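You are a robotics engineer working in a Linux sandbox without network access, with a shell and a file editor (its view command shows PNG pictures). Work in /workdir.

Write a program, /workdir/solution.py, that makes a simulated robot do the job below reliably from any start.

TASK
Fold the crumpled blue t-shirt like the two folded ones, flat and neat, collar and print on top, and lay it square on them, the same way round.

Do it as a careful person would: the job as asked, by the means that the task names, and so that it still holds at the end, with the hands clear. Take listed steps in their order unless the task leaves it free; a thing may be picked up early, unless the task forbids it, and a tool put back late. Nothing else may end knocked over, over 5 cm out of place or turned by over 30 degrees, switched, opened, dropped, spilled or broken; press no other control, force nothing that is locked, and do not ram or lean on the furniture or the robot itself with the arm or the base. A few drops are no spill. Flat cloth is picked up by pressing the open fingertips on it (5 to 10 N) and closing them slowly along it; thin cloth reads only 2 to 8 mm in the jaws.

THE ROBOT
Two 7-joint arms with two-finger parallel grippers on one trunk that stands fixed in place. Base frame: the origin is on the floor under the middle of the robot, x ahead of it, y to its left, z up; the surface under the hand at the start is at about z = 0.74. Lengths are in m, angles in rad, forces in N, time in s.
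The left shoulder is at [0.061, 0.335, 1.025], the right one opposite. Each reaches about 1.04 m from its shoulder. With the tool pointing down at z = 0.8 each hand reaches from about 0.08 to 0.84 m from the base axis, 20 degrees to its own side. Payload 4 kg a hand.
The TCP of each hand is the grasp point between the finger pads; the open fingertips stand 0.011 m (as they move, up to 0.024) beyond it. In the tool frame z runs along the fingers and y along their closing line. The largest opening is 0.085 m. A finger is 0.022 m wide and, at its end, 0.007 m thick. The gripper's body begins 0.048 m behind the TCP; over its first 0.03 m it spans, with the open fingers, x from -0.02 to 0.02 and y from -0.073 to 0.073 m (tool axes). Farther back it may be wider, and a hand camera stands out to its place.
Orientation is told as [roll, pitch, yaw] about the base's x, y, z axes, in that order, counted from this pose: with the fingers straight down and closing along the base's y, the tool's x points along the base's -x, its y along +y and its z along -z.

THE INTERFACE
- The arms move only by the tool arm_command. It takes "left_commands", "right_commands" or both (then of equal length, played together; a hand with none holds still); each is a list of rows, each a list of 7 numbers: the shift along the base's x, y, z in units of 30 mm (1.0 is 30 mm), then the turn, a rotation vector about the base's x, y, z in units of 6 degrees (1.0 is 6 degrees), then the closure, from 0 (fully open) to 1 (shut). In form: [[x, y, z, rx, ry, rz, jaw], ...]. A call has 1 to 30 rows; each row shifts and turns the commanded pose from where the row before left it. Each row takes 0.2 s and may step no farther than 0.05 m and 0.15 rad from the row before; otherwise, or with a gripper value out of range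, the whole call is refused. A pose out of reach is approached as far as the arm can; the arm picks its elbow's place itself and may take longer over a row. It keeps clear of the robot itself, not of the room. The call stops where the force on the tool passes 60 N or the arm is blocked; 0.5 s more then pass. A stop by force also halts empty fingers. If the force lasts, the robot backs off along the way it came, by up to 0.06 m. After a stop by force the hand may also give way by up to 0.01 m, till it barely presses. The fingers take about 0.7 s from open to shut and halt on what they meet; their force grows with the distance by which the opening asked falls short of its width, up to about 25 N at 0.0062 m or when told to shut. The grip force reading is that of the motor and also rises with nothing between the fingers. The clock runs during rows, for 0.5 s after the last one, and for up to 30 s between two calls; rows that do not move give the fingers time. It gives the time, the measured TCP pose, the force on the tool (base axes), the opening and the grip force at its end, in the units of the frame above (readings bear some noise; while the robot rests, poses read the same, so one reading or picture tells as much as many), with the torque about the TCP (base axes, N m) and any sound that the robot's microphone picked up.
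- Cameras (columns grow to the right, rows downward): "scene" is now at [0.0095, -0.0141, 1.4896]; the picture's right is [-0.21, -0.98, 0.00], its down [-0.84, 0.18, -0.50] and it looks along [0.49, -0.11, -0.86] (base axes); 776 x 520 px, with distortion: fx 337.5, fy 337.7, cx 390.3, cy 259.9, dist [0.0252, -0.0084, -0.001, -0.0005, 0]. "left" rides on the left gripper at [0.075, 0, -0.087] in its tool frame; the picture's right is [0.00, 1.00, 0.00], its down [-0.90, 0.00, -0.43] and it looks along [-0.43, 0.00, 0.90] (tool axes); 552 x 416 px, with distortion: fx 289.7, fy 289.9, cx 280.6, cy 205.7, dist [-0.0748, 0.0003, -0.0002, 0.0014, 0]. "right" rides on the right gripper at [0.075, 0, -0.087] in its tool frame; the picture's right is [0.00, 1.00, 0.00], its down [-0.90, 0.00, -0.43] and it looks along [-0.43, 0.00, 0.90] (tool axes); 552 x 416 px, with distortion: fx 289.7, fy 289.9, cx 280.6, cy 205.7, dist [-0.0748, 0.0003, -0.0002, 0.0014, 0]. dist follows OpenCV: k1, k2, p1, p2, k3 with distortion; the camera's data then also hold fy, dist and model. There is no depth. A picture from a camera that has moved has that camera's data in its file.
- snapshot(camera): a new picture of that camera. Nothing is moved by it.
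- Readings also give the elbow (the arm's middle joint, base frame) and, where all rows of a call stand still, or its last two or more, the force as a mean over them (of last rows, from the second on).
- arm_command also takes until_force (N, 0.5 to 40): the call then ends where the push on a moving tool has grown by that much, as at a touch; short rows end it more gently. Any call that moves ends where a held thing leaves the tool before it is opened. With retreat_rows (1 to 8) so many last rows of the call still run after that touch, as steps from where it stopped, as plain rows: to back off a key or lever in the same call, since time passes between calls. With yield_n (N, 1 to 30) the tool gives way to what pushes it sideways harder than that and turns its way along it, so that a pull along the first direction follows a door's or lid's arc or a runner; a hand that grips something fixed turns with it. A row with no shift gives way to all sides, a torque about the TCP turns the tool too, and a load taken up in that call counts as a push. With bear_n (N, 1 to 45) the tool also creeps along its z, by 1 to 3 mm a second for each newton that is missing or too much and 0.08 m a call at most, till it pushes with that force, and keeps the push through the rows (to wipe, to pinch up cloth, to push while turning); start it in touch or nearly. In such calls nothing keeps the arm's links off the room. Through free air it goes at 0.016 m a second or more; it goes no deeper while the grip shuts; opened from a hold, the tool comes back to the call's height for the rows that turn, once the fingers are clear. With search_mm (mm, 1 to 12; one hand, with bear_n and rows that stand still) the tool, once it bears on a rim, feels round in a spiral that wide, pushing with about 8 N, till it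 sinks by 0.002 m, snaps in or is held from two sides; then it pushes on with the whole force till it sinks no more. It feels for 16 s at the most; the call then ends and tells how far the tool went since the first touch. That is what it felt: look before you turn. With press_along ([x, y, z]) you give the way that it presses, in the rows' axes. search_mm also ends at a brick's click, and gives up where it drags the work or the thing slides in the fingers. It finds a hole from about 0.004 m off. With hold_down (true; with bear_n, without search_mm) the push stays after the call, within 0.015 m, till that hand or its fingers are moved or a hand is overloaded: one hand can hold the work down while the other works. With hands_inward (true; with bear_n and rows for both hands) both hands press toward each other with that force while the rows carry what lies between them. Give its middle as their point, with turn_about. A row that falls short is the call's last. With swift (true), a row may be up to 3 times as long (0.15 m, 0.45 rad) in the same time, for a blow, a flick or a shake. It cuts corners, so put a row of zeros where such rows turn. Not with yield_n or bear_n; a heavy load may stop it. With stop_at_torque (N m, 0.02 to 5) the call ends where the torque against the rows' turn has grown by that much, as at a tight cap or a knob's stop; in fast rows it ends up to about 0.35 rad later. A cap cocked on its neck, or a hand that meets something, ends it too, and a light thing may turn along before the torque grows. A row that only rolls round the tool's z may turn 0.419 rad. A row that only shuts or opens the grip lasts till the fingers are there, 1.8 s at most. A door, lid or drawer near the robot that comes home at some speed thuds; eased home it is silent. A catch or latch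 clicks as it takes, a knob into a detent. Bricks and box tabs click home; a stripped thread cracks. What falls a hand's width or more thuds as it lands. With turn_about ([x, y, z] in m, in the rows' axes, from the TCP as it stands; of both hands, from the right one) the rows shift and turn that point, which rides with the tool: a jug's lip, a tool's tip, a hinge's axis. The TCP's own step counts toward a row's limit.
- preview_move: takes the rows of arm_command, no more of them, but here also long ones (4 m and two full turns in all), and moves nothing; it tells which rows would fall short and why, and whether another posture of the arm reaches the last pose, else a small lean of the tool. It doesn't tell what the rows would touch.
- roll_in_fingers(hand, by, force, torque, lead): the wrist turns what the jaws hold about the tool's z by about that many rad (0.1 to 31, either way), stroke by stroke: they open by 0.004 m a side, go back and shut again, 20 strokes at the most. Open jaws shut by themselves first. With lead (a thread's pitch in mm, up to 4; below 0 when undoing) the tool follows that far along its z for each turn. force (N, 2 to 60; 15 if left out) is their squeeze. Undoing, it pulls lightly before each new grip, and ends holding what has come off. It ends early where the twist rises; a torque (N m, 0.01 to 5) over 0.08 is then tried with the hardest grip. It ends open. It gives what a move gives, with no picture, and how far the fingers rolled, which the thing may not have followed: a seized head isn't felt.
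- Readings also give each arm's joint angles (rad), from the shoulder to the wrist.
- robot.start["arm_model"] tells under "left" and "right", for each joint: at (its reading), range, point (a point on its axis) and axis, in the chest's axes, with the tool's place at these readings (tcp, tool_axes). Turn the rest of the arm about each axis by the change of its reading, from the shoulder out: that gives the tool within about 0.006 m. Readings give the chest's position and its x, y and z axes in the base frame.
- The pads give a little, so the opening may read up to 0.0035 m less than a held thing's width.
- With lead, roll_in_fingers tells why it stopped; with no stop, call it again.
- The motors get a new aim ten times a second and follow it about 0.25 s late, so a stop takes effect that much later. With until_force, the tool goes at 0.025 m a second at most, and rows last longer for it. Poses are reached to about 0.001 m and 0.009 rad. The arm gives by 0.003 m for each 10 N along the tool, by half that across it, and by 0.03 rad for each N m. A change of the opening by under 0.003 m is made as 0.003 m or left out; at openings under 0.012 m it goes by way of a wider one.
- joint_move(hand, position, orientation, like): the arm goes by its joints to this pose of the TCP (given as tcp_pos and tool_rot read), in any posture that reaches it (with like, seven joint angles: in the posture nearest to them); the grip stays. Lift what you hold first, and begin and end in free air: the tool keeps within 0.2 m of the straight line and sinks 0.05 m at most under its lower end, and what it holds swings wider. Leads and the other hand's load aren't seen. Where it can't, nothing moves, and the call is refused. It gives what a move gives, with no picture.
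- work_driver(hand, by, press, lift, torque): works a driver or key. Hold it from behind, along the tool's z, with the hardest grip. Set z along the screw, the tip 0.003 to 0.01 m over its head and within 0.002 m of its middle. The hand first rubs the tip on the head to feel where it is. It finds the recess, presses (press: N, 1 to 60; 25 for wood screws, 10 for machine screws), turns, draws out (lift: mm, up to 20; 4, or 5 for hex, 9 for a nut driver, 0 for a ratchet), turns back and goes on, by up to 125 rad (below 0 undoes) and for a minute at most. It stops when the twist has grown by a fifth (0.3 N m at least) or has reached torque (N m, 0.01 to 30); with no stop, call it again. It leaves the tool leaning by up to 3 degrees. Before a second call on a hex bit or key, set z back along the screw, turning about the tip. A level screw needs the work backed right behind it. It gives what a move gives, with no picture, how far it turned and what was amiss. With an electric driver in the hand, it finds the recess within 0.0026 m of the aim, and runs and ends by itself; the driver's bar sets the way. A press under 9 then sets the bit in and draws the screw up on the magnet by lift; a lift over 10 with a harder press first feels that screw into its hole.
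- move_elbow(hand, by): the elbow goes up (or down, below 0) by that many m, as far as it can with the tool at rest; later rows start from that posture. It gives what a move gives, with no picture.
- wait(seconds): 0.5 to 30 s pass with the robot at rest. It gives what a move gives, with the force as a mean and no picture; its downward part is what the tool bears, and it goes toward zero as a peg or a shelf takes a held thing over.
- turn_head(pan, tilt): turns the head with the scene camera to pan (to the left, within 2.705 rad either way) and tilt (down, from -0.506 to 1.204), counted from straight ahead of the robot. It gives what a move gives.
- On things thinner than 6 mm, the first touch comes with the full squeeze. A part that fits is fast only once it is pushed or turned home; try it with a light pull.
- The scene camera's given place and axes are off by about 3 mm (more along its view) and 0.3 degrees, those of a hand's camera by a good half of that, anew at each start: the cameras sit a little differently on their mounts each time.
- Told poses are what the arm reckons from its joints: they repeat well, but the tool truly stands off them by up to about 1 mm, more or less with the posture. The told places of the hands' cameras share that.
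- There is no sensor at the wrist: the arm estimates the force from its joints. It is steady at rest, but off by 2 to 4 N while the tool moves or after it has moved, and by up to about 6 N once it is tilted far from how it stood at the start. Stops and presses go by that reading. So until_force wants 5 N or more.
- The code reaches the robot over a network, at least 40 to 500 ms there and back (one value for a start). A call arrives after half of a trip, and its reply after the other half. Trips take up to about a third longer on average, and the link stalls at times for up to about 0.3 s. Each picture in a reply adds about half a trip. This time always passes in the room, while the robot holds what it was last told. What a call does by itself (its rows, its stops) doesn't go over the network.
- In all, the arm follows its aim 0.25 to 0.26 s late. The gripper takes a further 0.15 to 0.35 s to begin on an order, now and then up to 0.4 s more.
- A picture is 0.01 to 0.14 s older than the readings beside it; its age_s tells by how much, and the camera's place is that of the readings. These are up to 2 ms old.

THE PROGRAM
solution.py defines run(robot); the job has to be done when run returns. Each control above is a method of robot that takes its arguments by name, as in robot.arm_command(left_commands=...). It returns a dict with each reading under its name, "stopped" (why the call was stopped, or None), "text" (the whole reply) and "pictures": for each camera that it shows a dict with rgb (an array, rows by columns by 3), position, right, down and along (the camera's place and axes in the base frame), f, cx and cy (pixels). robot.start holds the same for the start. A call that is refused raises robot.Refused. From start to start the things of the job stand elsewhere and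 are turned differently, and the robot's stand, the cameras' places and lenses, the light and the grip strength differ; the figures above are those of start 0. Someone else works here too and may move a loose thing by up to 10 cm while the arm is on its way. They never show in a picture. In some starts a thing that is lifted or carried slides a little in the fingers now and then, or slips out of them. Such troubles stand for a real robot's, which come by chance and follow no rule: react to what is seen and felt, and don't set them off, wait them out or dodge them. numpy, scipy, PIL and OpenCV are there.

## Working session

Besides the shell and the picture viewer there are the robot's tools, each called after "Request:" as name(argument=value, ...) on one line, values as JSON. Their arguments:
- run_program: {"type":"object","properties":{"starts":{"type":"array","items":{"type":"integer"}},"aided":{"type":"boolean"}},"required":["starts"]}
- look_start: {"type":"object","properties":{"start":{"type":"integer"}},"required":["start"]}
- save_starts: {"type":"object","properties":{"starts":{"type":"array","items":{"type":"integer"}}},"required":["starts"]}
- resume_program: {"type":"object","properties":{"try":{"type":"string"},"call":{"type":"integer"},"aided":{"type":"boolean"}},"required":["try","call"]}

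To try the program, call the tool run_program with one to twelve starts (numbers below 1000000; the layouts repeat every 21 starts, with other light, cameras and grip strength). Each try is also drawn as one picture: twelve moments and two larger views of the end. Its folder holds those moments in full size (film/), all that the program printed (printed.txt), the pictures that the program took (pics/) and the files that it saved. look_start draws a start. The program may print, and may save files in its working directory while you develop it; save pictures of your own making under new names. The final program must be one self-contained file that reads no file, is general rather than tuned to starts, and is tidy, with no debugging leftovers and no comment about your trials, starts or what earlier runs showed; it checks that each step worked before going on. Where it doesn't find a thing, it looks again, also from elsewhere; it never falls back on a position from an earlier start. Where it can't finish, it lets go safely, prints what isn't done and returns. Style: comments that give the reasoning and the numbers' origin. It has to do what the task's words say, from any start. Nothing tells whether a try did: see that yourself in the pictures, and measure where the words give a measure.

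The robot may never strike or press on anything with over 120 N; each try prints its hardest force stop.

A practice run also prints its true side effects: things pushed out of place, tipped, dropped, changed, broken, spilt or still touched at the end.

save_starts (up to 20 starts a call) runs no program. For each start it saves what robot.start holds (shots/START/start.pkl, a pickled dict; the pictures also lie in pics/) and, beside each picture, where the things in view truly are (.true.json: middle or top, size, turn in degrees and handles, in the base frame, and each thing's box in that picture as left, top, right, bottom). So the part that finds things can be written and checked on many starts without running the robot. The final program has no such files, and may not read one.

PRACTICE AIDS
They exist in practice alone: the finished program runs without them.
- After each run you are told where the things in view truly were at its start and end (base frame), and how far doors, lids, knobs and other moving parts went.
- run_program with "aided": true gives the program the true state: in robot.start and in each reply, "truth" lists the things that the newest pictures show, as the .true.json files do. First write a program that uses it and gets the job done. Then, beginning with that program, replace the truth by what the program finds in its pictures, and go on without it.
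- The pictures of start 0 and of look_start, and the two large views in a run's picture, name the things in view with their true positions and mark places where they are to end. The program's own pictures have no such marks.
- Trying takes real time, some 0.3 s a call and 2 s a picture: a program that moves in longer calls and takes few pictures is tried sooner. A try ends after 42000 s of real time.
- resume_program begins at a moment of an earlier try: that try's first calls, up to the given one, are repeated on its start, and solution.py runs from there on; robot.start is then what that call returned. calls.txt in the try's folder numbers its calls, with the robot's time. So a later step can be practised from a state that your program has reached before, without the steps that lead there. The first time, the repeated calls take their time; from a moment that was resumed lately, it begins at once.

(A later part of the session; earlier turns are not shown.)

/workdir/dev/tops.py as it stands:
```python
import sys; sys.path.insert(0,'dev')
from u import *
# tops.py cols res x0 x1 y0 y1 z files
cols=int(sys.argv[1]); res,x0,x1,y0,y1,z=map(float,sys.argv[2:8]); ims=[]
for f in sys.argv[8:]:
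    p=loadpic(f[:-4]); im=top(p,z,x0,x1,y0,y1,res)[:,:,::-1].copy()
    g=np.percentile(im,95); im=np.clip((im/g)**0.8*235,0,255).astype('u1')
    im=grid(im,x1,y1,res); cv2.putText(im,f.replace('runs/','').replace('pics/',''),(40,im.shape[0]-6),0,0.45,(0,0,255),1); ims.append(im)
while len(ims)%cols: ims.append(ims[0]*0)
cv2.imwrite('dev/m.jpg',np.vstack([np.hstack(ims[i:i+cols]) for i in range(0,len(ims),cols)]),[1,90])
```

View /workdir/runs/012_start3/film.png

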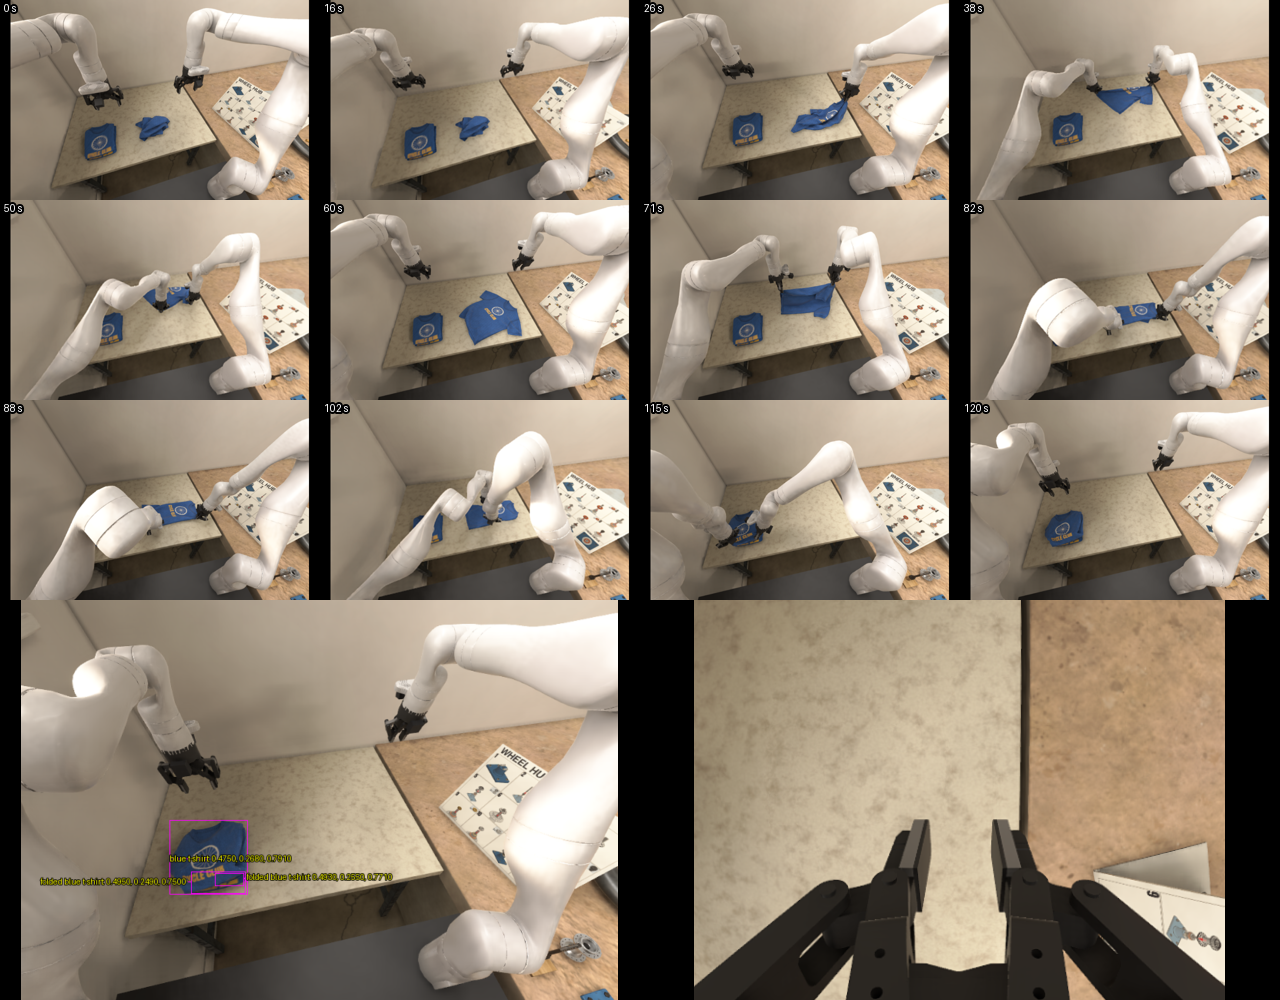

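```bash
cd /workdir; python3 dev/tops.py 3 0.001 0.25 0.85 -0.5 0.1 0.745 runs/012_start3/pics/025_scene.png runs/012_start3/pics/041_scene.png runs/012_start9/pics/025_scene.png runs/012_start9/pics/041_scene.png runs/012_start10/pics/025_scene.png runs/012_start10/pics/041_scene.png; ls runs/012_start9/pics/*.png runs/012_start10/pics/*.png; tail -5 runs/012_start3/printed.txt | head -1; grep '  T ' runs/012_start3/printed.txt
```

```text
runs/012_start10/pics/000_left.png
runs/012_start10/pics/000_right.png
runs/012_start10/pics/000_scene.png
runs/012_start10/pics/006_scene.png
runs/012_start10/pics/010_scene.png
runs/012_start10/pics/017_scene.png
runs/012_start10/pics/019_scene.png
runs/012_start10/pics/025_scene.png
runs/012_start10/pics/030_scene.png
runs/012_start10/pics/032_scene.png
runs/012_start10/pics/034_scene.png
runs/012_start10/pics/036_scene.png
runs/012_start10/pics/039_scene.png
runs/012_start10/pics/041_scene.png
runs/012_start10/pics/048_scene.png
runs/012_start10/pics/050_scene.png
runs/012_start10/pics/052_scene.png
runs/012_start10/pics/054_left.png
runs/012_start9/pics/000_left.png
runs/012_start9/pics/000_right.png
runs/012_start9/pics/000_scene.png
runs/012_start9/pics/006_scene.png
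runs/012_start9/pics/010_scene.png
runs/012_start9/pics/017_scene.png
runs/012_start9/pics/019_scene.png
runs/012_start9/pics/025_scene.png
runs/012_start9/pics/030_scene.png
runs/012_start9/pics/033_scene.png
runs/012_start9/pics/035_scene.png
runs/012_start9/pics/037_scene.png
runs/012_start9/pics/039_scene.png
runs/012_start9/pics/041_scene.png
runs/012_start9/pics/048_scene.png
runs/012_start9/pics/050_scene.png
runs/012_start9/pics/052_scene.png
runs/012_start9/pics/054_left.png
                                                                                                                                                      
     T [[0.438, -0.127, 0.742], [0.508, -0.124, 0.767], [0.449, -0.035, 0.741], [0.509, -0.18, 0.741]] [0.538, -0.007, 0.741] 0.2 0.813
     T [[0.411, -0.042, 0.742], [0.433, -0.11, 0.742], [0.469, -0.4, 0.741], [0.53, -0.214, 0.742]] [0.512, -0.404, 0.868] 0.35 0.91
     T [[0.751, 0.042, 0.783], [0.549, -0.111, 0.748], [0.586, -0.389, 0.752], [0.631, -0.2, 0.741]] [0.771, -0.417, 0.758] 0.55 0.796
     T [[0.806, 0.009, 0.742], [0.556, -0.119, 0.748], [0.581, -0.391, 0.752], [0.628, -0.217, 0.741]] [0.769, -0.432, 0.741] 0.61 0.773
     T [[0.544, 0.035, 0.742], [0.32, -0.036, 0.75], [0.317, -0.353, 0.75], [0.773, -0.226, 0.749]] [0.57, -0.384, 0.742] 0.89 0.775
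     T [[0.465, 0.019, 0.854], [0.444, -0.003, 1.053], [0.412, -0.33, 0.978], [0.463, -0.303, 0.767]] [0.466, -0.4, 1.006] 0.15 1.11
     T [[0.568, 0.027, 0.744], [0.614, -0.002, 0.879], [0.585, -0.331, 0.799], [0.472, -0.29, 0.741]] [0.641, -0.403, 0.831] 0.35 0.934
     T [[0.536, 0.026, 0.743], [0.477, 0.004, 0.742], [0.522, -0.338, 0.745], [0.447, -0.293, 0.741]] [0.53, -0.405, 0.742] 0.47 0.777
     T [[0.581, 0.018, 0.742], [0.478, 0.003, 0.742], [0.546, -0.345, 0.747], [0.433, -0.307, 0.741]] [0.53, -0.407, 0.742] 0.47 0.775
     T [[0.619, 0.019, 0.742], [0.479, 0.003, 0.742], [0.551, -0.346, 0.747], [0.47, -0.313, 0.741]] [0.531, -0.407, 0.742] 0.52 0.774
     T [[0.619, 0.019, 0.742], [0.479, 0.003, 0.742], [0.552, -0.346, 0.746], [0.47, -0.313, 0.741]] [0.532, -0.408, 0.742] 0.53 0.77
     T [[0.594, 0.347, 0.838], [0.63, 0.181, 0.84], [0.619, 0.263, 0.869], [0.61, 0.351, 0.852]] [0.646, 0.278, 0.837] 0.15 1.047
     T [[0.542, 0.359, 0.764], [0.57, 0.164, 0.79], [0.539, 0.263, 0.789], [0.536, 0.351, 0.788]] [0.596, 0.28, 0.783] 0.34 0.816
     T [[0.542, 0.358, 0.762], [0.57, 0.164, 0.788], [0.54, 0.263, 0.789], [0.537, 0.352, 0.787]] [0.596, 0.28, 0.783] 0.34 0.824
     T [[0.542, 0.358, 0.762], [0.57, 0.164, 0.788], [0.54, 0.263, 0.789], [0.537, 0.352, 0.787]] [0.596, 0.28, 0.783] 0.34 0.824
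```

View /workdir/dev/m.jpg

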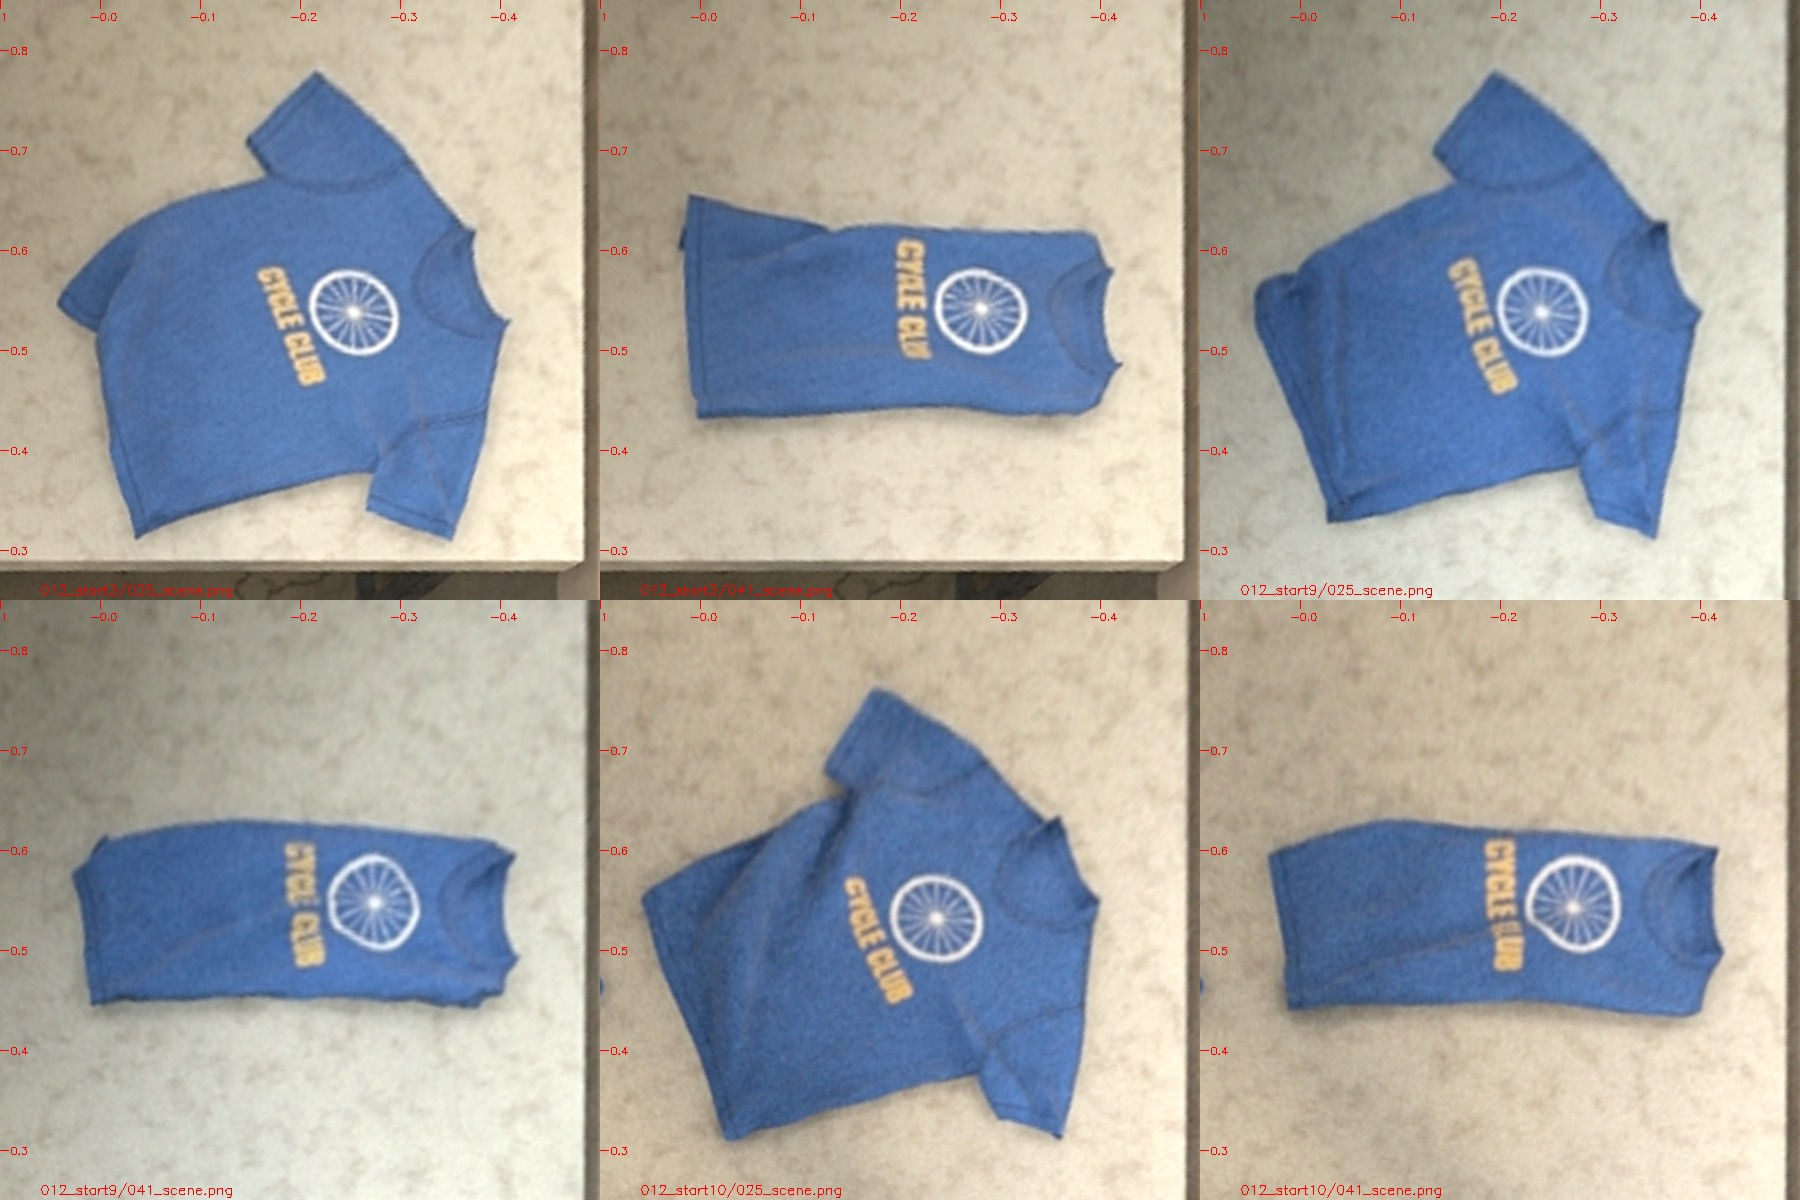

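```bash
cd /workdir; python3 - <<'E'
import cv2,numpy as np
ims=[cv2.imread(f'runs/012_start{k}/pics/054_left.png') for k in (3,9,10)]
cv2.imwrite('dev/m1.jpg',np.hstack(ims),[1,90])
E
cat shots/3/pics/000_scene.true.json | head -120; cat dev/u.py
```

```text
{"time_s": 0.0, "things": [{"name": "blue t-shirt", "centre": [0.5, -0.101, 0.765], "corners": [[0.546, -0.21, 0.758], [0.566, 0.018, 0.745], [0.434, 0.01, 0.761], [0.464, -0.199, 0.751]], "top_z": 0.813, "own_corners": [[0.438, -0.127, 0.742], [0.508, -0.124, 0.767], [0.449, -0.035, 0.741], [0.509, -0.18, 0.741]], "lies_open": 0.2, "neck": [0.538, -0.007, 0.741], "box": [324, 301, 415, 367]}, {"name": "folded blue t-shirt", "centre": [0.495, 0.255, 0.771], "size": [0.189, 0.229, 0.021], "yaw": -86.0, "tilt": 0, "foot_top_z": [0.761, 0.782], "box": [192, 320, 273, 413]}, {"name": "folded blue t-shirt", "centre": [0.497, 0.249, 0.75], "size": [0.189, 0.229, 0.021], "yaw": -88.0, "tilt": 0, "foot_top_z": [0.738, 0.762], "box": [198, 327, 276, 417]}]}import pickle, cv2, numpy as np, json
def project(p,P):
    P=np.asarray(P,float)-np.asarray(p['position'])
    z=P@np.asarray(p['along']); x=P@np.asarray(p['right'])/z; y=P@np.asarray(p['down'])/z
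    k1,k2,p1,p2,k3=p['dist']; r2=x*x+y*y
    g=1+k1*r2+k2*r2**2+k3*r2**3
    u=x*g+2*p1*x*y+p2*(r2+2*x*x); v=y*g+p1*(r2+2*y*y)+2*p2*x*y
    bad=(z<=0.01)|(r2>3)
    return np.where(bad,-1e4,u*p['f']+p['cx']),np.where(bad,-1e4,v*p['fy']+p['cy'])
def top(p,z=0.74,x0=0.05,x1=1.1,y0=-0.65,y1=0.75,res=0.002):
    xs=np.arange(x1,x0,-res); ys=np.arange(y1,y0,-res)
    X,Y=np.meshgrid(xs,ys,indexing='ij')
    u,v=project(p,np.stack([X,Y,np.full_like(X,z)],-1))
    return cv2.remap(p['rgb'],u.astype('f4'),v.astype('f4'),cv2.INTER_CUBIC)
def grid(im,x1,y1,res,step=0.1):
    im=im.copy()
    for x in np.arange(-1,2,step):
        r=int(round((x1-x)/res))
        if 0<=r<im.shape[0]: cv2.line(im,(0,r),(8,r),(0,0,255),1); cv2.putText(im,f'{x:.1f}',(10,r+4),0,0.35,(0,0,255),1)
    for y in np.arange(-1,2,step):
        c=int(round((y1-y)/res))
        if 0<=c<im.shape[1]: cv2.line(im,(c,0),(c,8),(0,0,255),1); cv2.putText(im,f'{y:.1f}',(c-10,20),0,0.35,(0,0,255),1)
    return im
def loadpic(base):
    p=json.load(open(base+'.json')); p['rgb']=cv2.imread(base+'.png')[:,:,::-1].copy()
    for k in ('position','right','down','along'): p[k]=np.array(p[k])
    return p
```

View /workdir/dev/m1.jpg

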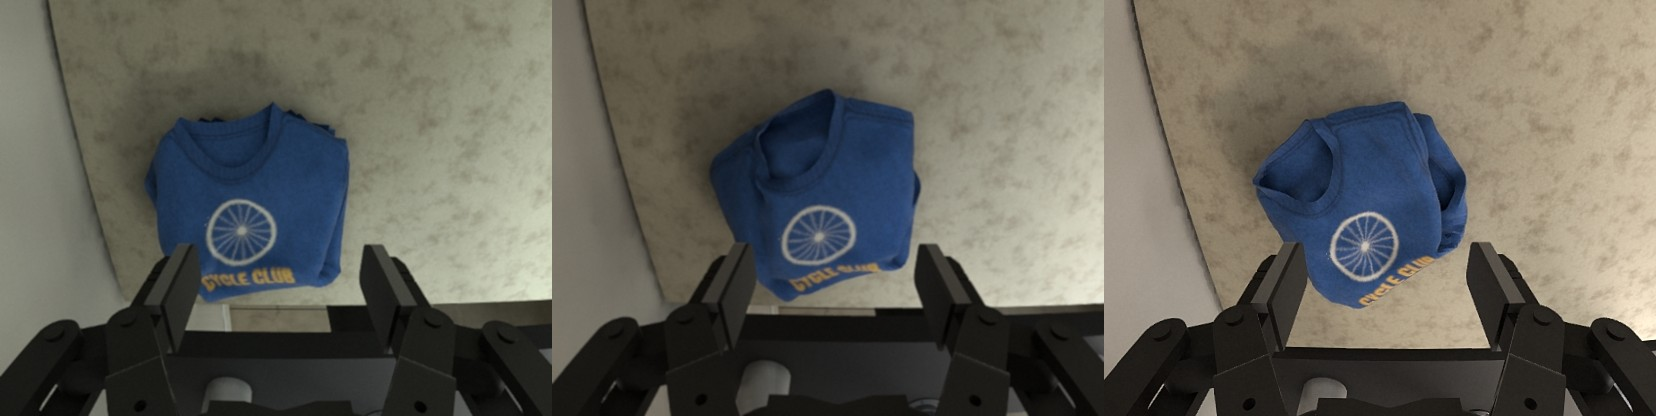

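```bash
cd /workdir; python3 dev/tops.py 4 0.0008 0.3 0.68 0.06 0.42 0.785 runs/012_start3/pics/006_scene.png runs/012_start3/pics/052_scene.png runs/012_start9/pics/052_scene.png runs/012_start10/pics/052_scene.png
```

```text
(no output)
```

View /workdir/dev/m.jpg

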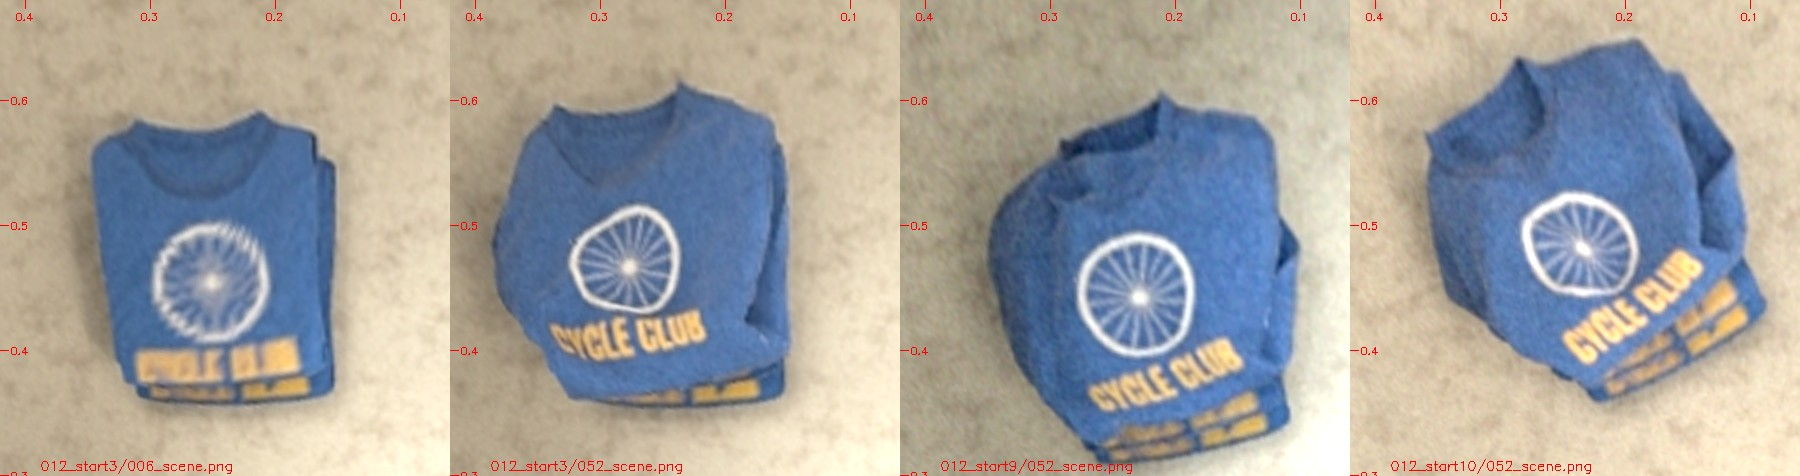

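```bash
cd /workdir; python3 - <<'E'
import cv2,numpy as np
rows=[]
for k in (3,9,10):
    ims=[]
    for n in ('048','050'):
        im=cv2.imread(f'runs/012_start{k}/pics/{n}_scene.png')[200:500,80:420]
        im=np.clip((im/255.)**0.7*255,0,255).astype('u1')
        ims.append(cv2.resize(im,None,fx=1.8,fy=1.8,interpolation=cv2.INTER_CUBIC))
    rows.append(np.vstack(ims))
cv2.imwrite('dev/m.jpg',np.hstack(rows),[1,88])
E
grep -A60 'strip gaps' runs/012_start9/printed.txt | cut -c1-230 | grep -v '^ *$'
```

```text
strip gaps [0.007 0.02  0.029] wheel [0.289 0.008]
strip [ 0.074  0.088  0.089  0.083  0.076 -0.092 -0.088 -0.087 -0.087 -0.092] -0.011172856624203907 0.42932060203538813
#32 [1467s t=114.0] arm_command play<pinch<halve_and_stack 14 
     l [ 0.611 -0.193  0.748] face -0.97 z 0.14,-0.20 F [-0.2, -1.7, 6.4] o 0.0023 37.9 elb [0.32 0.04 1.18]
     r [ 0.47  -0.19   0.747] face -0.54 z 0.26,-0.15 F [1.0, 1.7, 7.6] o 0.0036 12.3 elb [ 0.26 -0.16  1.35]
#33 [1536s t=118.2] arm_command play<halve_and_stack<work 13 
     l [ 0.61  -0.001  1.029] face -0.40 z 0.08,-0.31 F [1.0, -1.5, -0.4] o 0.0023 37.7 elb [0.28 0.2  1.35]
     r [ 0.493 -0.085  1.029] face 0.06 z -0.00,0.15 F [0.1, -0.1, -1.7] o 0.0029 10.5 elb [ 0.23 -0.31  1.41]
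#34 [1563s t=120.1] arm_command play<halve_and_stack<work 5 
     l [0.589 0.177 1.029] face 0.23 z 0.23,-0.08 F [1.9, -0.4, -0.2] o 0.0023 38.0 elb [0.2  0.22 1.41]
     r [0.539 0.042 1.029] face 0.68 z 0.24,0.23 F [-2.3, 1.3, -1.8] o 0.0029 9.1 elb [ 0.25 -0.27  1.39]
#35 [1612s t=122.8] arm_command play<halve_and_stack<work 6 
     l [0.56  0.328 1.029] face 0.85 z 0.15,0.24 F [2.2, -0.7, 0.2] o 0.0023 37.4 elb [0.2  0.21 1.4 ]
     r [0.593 0.188 1.028] face 1.29 z 0.15,0.59 F [-2.0, -0.2, -1.2] o 0.0029 9.3 elb [ 0.35 -0.26  1.32]
#36 [1615s t=None] snapshot snapshot<halve_and_stack<work  
     T [[0.526, 0.351, 0.828], [0.564, 0.174, 0.837], [0.598, 0.237, 0.851], [0.538, 0.337, 0.864]] [0.647, 0.244, 0.826] 0.18 1.041
#37 [1680s t=126.7] arm_command play<halve_and_stack<work 14 
     l [0.34  0.274 0.797] face 0.84 z 0.08,0.08 F [3.1, -0.7, -1.0] o 0.0023 37.5 elb [0.18 0.21 1.41]
     r [0.372 0.132 0.797] face 1.29 z 0.09,0.39 F [-1.8, 1.4, -0.4] o 0.0029 9.8 elb [ 0.29 -0.19  1.35]
#38 [1683s t=None] snapshot snapshot<halve_and_stack<work  
     T [[0.486, 0.336, 0.771], [0.516, 0.16, 0.786], [0.532, 0.213, 0.791], [0.469, 0.318, 0.789]] [0.573, 0.239, 0.794] 0.34 0.825
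#39 [1712s t=130.4] arm_command park<halve_and_stack<work 9 
     l [0.66  0.202 1.039] face 0.01 z 0.34,0.00 F [0.9, 1.0, -0.4] o 0.0304 0.1 elb [0.24 0.21 1.39]
     r [ 0.659 -0.4    1.019] face -0.00 z 0.34,-0.01 F [-2.5, -0.1, 0.0] o 0.0295 0.0 elb [ 0.24 -0.38  1.4 ]
#40 [1713s t=None] snapshot snapshot<halve_and_stack<work  
     T [[0.487, 0.337, 0.772], [0.518, 0.16, 0.785], [0.534, 0.213, 0.79], [0.469, 0.318, 0.789]] [0.574, 0.239, 0.79] 0.35 0.824
#41 [1715s t=132.0] arm_command peek<halve_and_stack<work 2 
     l [0.529 0.199 0.99 ] face 0.01 z -0.00,0.01 F [2.0, -0.7, -1.1] o 0.0704 0.0 elb [0.22 0.21 1.39]
#42 [1716s t=None] snapshot peek<halve_and_stack<work  
     T [[0.487, 0.337, 0.772], [0.518, 0.16, 0.785], [0.534, 0.213, 0.79], [0.469, 0.318, 0.789]] [0.574, 0.239, 0.79] 0.35 0.824
```

View /workdir/dev/m.jpg

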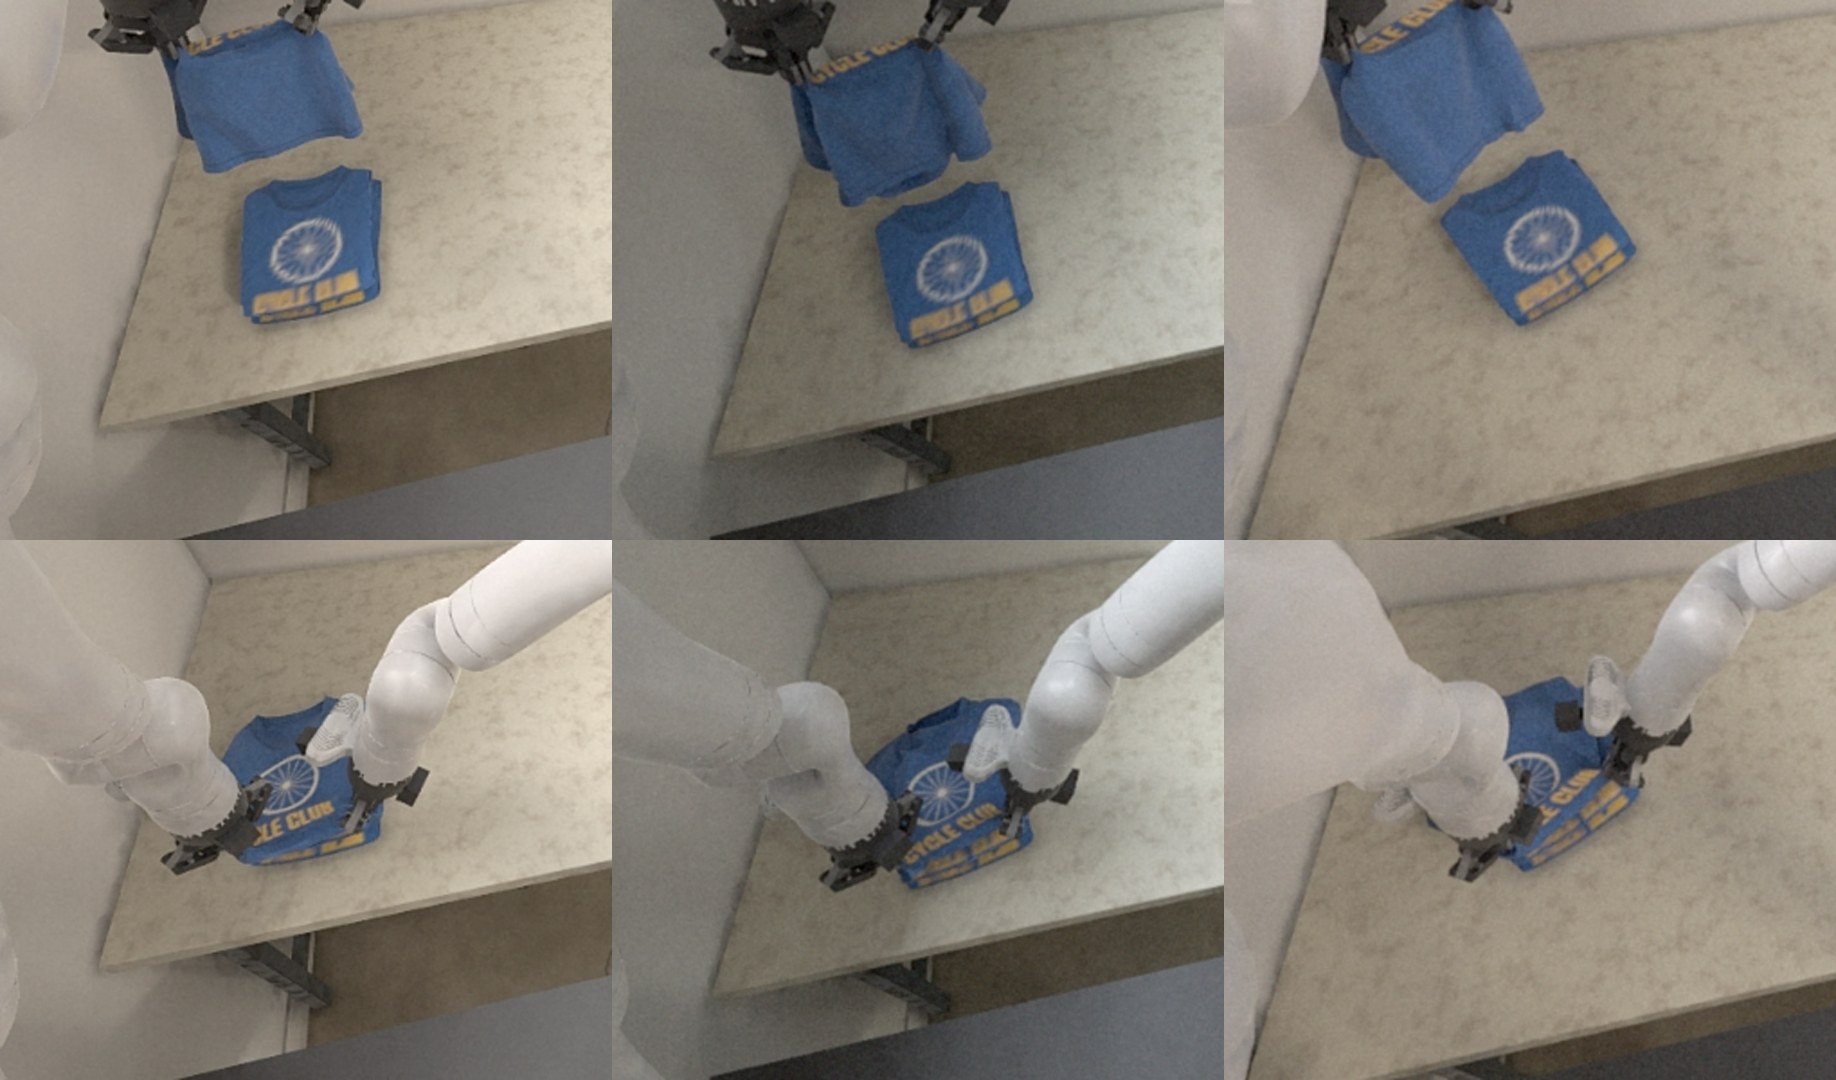

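```bash
cd /workdir; grep -h -A7 'stretch_and_lay.*stopped in row' runs/012_start*/printed.txt | cut -c1-200 | head -50; grep -h -A2 'play<fold_sides' runs/012_start9/printed.txt | cut -c1-170;  grep -h -A2 'pinch<pinch_line' runs/012_start*/printed.txt | cut -c1-170; python3 -c "
import pickle
s=pickle.load(open('shots/0/start.pkl','rb'))
for j in s['arm_model']['right']['joints'] if 'joints' in s['arm_model']['right'] else s['arm_model']['right'].items(): print(j)"
```

```text
#10 [451s t=41.7] arm_command stretch_and_lay<open_up<work 8 stopped in row 6 (right hand): the force on the tool changed by as much as was asked; the commanded pose now lies on the row's line, as far
     l [0.419 0.035 1.16 ] face 0.11 z 0.08,0.04 F [0.6, -4.1, 1.1] o 0.004 25.7 elb [0.17 0.23 1.42]
     r [ 0.42  -0.437  1.16 ] face 0.36 z -0.10,-0.82 F [-3.3, 7.9, -1.4] o 0.0023 26.0 elb [ 0.17 -0.28  1.43]
span 0.4567380020347831
#11 [501s t=45.1] arm_command play<stretch_and_lay<open_up 12 
     l [0.784 0.029 0.782] face 0.09 z 0.31,-0.07 F [1.2, -2.6, 3.3] o 0.0036 25.5 elb [0.41 0.17 1.2 ]
     r [ 0.784 -0.43   0.782] face 0.15 z 0.16,-0.17 F [-0.4, 1.8, 0.7] o 0.0023 25.8 elb [ 0.44 -0.35  1.21]
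#12 [507s t=None] snapshot snapshot<look<open_up<work  
--
#10 [423s t=39.7] arm_command stretch_and_lay<open_up<work 8 stopped in row 6 (right hand): the force on the tool changed by as much as was asked; the commanded pose now lies on the row's line, as far
     l [0.444 0.043 1.16 ] face 0.01 z 0.03,-0.09 F [-0.6, -2.5, -1.0] o 0.0029 42.8 elb [0.18 0.25 1.42]
     r [ 0.445 -0.443  1.159] face 0.25 z 0.30,0.67 F [2.0, 5.0, 0.0] o 0.0023 43.3 elb [ 0.13 -0.44  1.42]
span 0.4702805812470456
#11 [467s t=43.2] arm_command play<stretch_and_lay<open_up 13 
     l [0.793 0.035 0.781] face -0.00 z 0.31,-0.08 F [1.7, -1.8, 0.5] o 0.0029 42.6 elb [0.42 0.18 1.19]
     r [ 0.795 -0.434  0.782] face 0.07 z 0.16,-0.00 F [-0.4, 2.5, 2.0] o 0.0023 42.6 elb [ 0.44 -0.39  1.19]
#12 [471s t=None] snapshot snapshot<look<open_up<work  
--
#10 [328s t=34.8] arm_command stretch_and_lay<open_up<work 7 stopped in row 6 (left hand): the force on the tool changed by as much as was asked; the commanded pose now lies on the row's line, as far 
     l [0.42  0.046 1.161] face -0.25 z 0.08,0.05 F [1.0, -4.3, -0.7] o 0.0035 20.0 elb [0.17 0.24 1.42]
     r [ 0.421 -0.447  1.16 ] face -0.07 z 0.28,0.69 F [0.3, 4.9, 1.1] o 0.0024 19.8 elb [ 0.14 -0.42  1.43]
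span 0.47774525090744874
#11 [379s t=38.2] arm_command play<stretch_and_lay<open_up 13 
     l [0.763 0.039 0.781] face -0.25 z 0.24,-0.08 F [0.6, -2.8, -0.8] o 0.0035 19.6 elb [0.41 0.18 1.21]
     r [ 0.763 -0.438  0.779] face -0.17 z 0.08,-0.01 F [-0.3, 2.8, 0.8] o 0.0024 19.4 elb [ 0.44 -0.38  1.2 ]
#12 [382s t=None] snapshot snapshot<look<open_up<work  
--
#10 [485s t=43.9] arm_command stretch_and_lay<open_up<work 6 stopped in row 5 (left hand): the force on the tool changed by as much as was asked; the commanded pose now lies on the row's line, as far 
     l [0.419 0.049 1.16 ] face -0.28 z 0.08,0.04 F [1.9, -3.5, -2.2] o 0.0029 37.5 elb [0.17 0.25 1.42]
     r [ 0.421 -0.45   1.161] face -0.19 z -0.11,-0.84 F [3.0, 3.2, 0.9] o 0.002 36.9 elb [ 0.17 -0.27  1.43]
span 0.4833381155033737
#11 [534s t=47.3] arm_command play<stretch_and_lay<open_up 13 
     l [0.758 0.044 0.781] face -0.29 z 0.16,-0.15 F [-0.5, -1.6, -1.2] o 0.0029 37.5 elb [0.43 0.21 1.19]
     r [ 0.756 -0.443  0.78 ] face -0.17 z 0.07,-0.09 F [1.3, 1.4, -1.5] o 0.002 37.6 elb [ 0.44 -0.37  1.21]
#12 [537s t=None] snapshot snapshot<look<open_up<work  
#20 [1032s t=83.2] arm_command play<fold_sides<work 26 
     l [ 0.452 -0.008  0.753] face -1.58 z 0.39,0.08 F [2.5, -0.8, 0.8] o 0.0032 28.5 elb [0.21 0.08 1.33]
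     r [ 0.449 -0.372  0.753] face -1.54 z 0.15,0.16 F [-1.2, 0.0, -1.0] o 0.0032 37.7 elb [ 0.3  -0.37  1.37]
--
#22 [1146s t=90.3] arm_command play<fold_sides<work 25 
     l [ 0.452 -0.008  0.754] face -1.58 z 0.39,0.08 F [0.1, 0.4, 0.0] o 0.0032 28.6 elb [0.18 0.06 1.32]
     r [ 0.449 -0.372  0.753] face -1.54 z 0.15,0.16 F [-0.6, 0.0, -1.7] o 0.0032 37.7 elb [ 0.27 -0.45  1.37]
--
#24 [1196s t=93.4] arm_command play<fold_sides<work 9 
     l [ 0.462 -0.008  1.089] face -1.57 z 0.09,0.00 F [1.3, -0.3, 0.3] o 0.0032 28.4 elb [0.2 0.2 1.4]
     r [ 0.459 -0.372  1.089] face -1.51 z -0.16,0.23 F [0.3, -0.9, -2.0] o 0.0032 37.9 elb [ 0.2  -0.41  1.41]
--
#26 [1228s t=96.0] arm_command play<fold_sides<work 5 
     l [ 0.632 -0.008  0.914] face -1.57 z 0.09,0.00 F [0.7, -1.2, -0.2] o 0.0032 28.1 elb [0.34 0.15 1.29]
     r [ 0.628 -0.373  0.915] face -1.52 z -0.09,0.08 F [0.1, 0.4, -1.7] o 0.0032 37.7 elb [ 0.35 -0.4   1.32]
--
#28 [1285s t=99.5] arm_command play<fold_sides<work 8 
     l [ 0.451 -0.008  0.753] face -1.58 z 0.39,0.08 F [1.7, 0.2, 0.4] o 0.0032 29.0 elb [0.16 0.05 1.32]
     r [ 0.449 -0.372  0.752] face -1.54 z 0.15,0.15 F [-0.2, -0.3, -1.5] o 0.0032 37.3 elb [ 0.27 -0.47  1.36]
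#19 [917s t=77.9] arm_command play<pinch<pinch_line 14 
     l [ 0.366 -0.025  0.742] face -1.27 z 0.01,0.00 F [-1.5, -1.0, 8.2] o 0.0044 5.3 elb [0.28 0.14 1.33]
     r [ 0.48  -0.372  0.742] face -1.27 z -0.01,0.01 F [-1.4, 0.6, 7.3] o 0.0036 16.1 elb [ 0.34 -0.28  1.34]
--
#19 [731s t=65.7] arm_command play<pinch<pinch_line 14 
     l [ 0.378 -0.032  0.743] face -1.32 z 0.01,-0.01 F [-0.9, -1.2, 8.2] o 0.0041 20.5 elb [0.29 0.14 1.32]
     r [ 0.47  -0.375  0.742] face -1.28 z 0.00,-0.01 F [0.9, 0.3, 8.9] o 0.0035 19.7 elb [ 0.33 -0.27  1.34]
--
#19 [896s t=75.7] arm_command play<pinch<pinch_line 14 
     l [ 0.383 -0.029  0.743] face -1.30 z 0.01,-0.00 F [2.3, -1.4, 8.5] o 0.0032 28.8 elb [0.29 0.14 1.32]
     r [ 0.475 -0.371  0.742] face -1.27 z -0.00,0.00 F [-0.5, -0.9, 11.4] o 0.0032 37.6 elb [ 0.33 -0.28  1.34]
('at', [-0.55938, 0.58364, -1.26344, 1.48056, 0.55362, 1.48074, 2.43718])
('range', [[-3.05433, 3.05433], [-2.19911, 2.19911], [-3.05433, 3.05433], [0.03491, 2.53073], [-3.05433, 3.05433], [-2.04204, 2.04204], [-3.05433, 3.05433]])
('point', [[0.06, -0.33, -0.1284], [0.0571, -0.3346, 0.0], [0.152, -0.4015, 0.1755], [0.247, -0.4587, 0.3544], [0.4019, -0.32, 0.3389], [0.4822, -0.2515, 0.3292], [0.4818, -0.2512, 0.1618]])
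('axis', [[0.0, 0.0, 1.0], [0.5306, 0.8476, 0.0], [-0.4671, 0.2924, -0.8344], [-0.5136, 0.6785, 0.5253], [-0.7589, -0.6448, 0.0909], [-0.6474, 0.7622, 0.002], [0.0021, -0.0009, 1.0]])
('slides', [False, False, False, False, False, False, False])
('tcp', [0.4815, -0.2511, 0.0197])
('tool_axes', [[-1.0, 0.0002, 0.0021], [0.0002, 1.0, 0.0009], [-0.0021, 0.0009, -1.0]])
```

```bash
cd /workdir; ls runs/012_start16/pics/*scene.png; python3 dev/tops.py 3 0.0012 0.3 0.95 -0.5 0.15 0.745 runs/012_start16/pics/019_scene.png runs/012_start16/pics/025_scene.png runs/012_start16/pics/031_scene.png
```

```text
runs/012_start16/pics/000_scene.png
runs/012_start16/pics/006_scene.png
runs/012_start16/pics/010_scene.png
runs/012_start16/pics/017_scene.png
runs/012_start16/pics/019_scene.png
runs/012_start16/pics/025_scene.png
runs/012_start16/pics/031_scene.png
runs/012_start16/pics/037_scene.png
runs/012_start16/pics/041_scene.png
runs/012_start16/pics/048_scene.png
runs/012_start16/pics/050_scene.png
```

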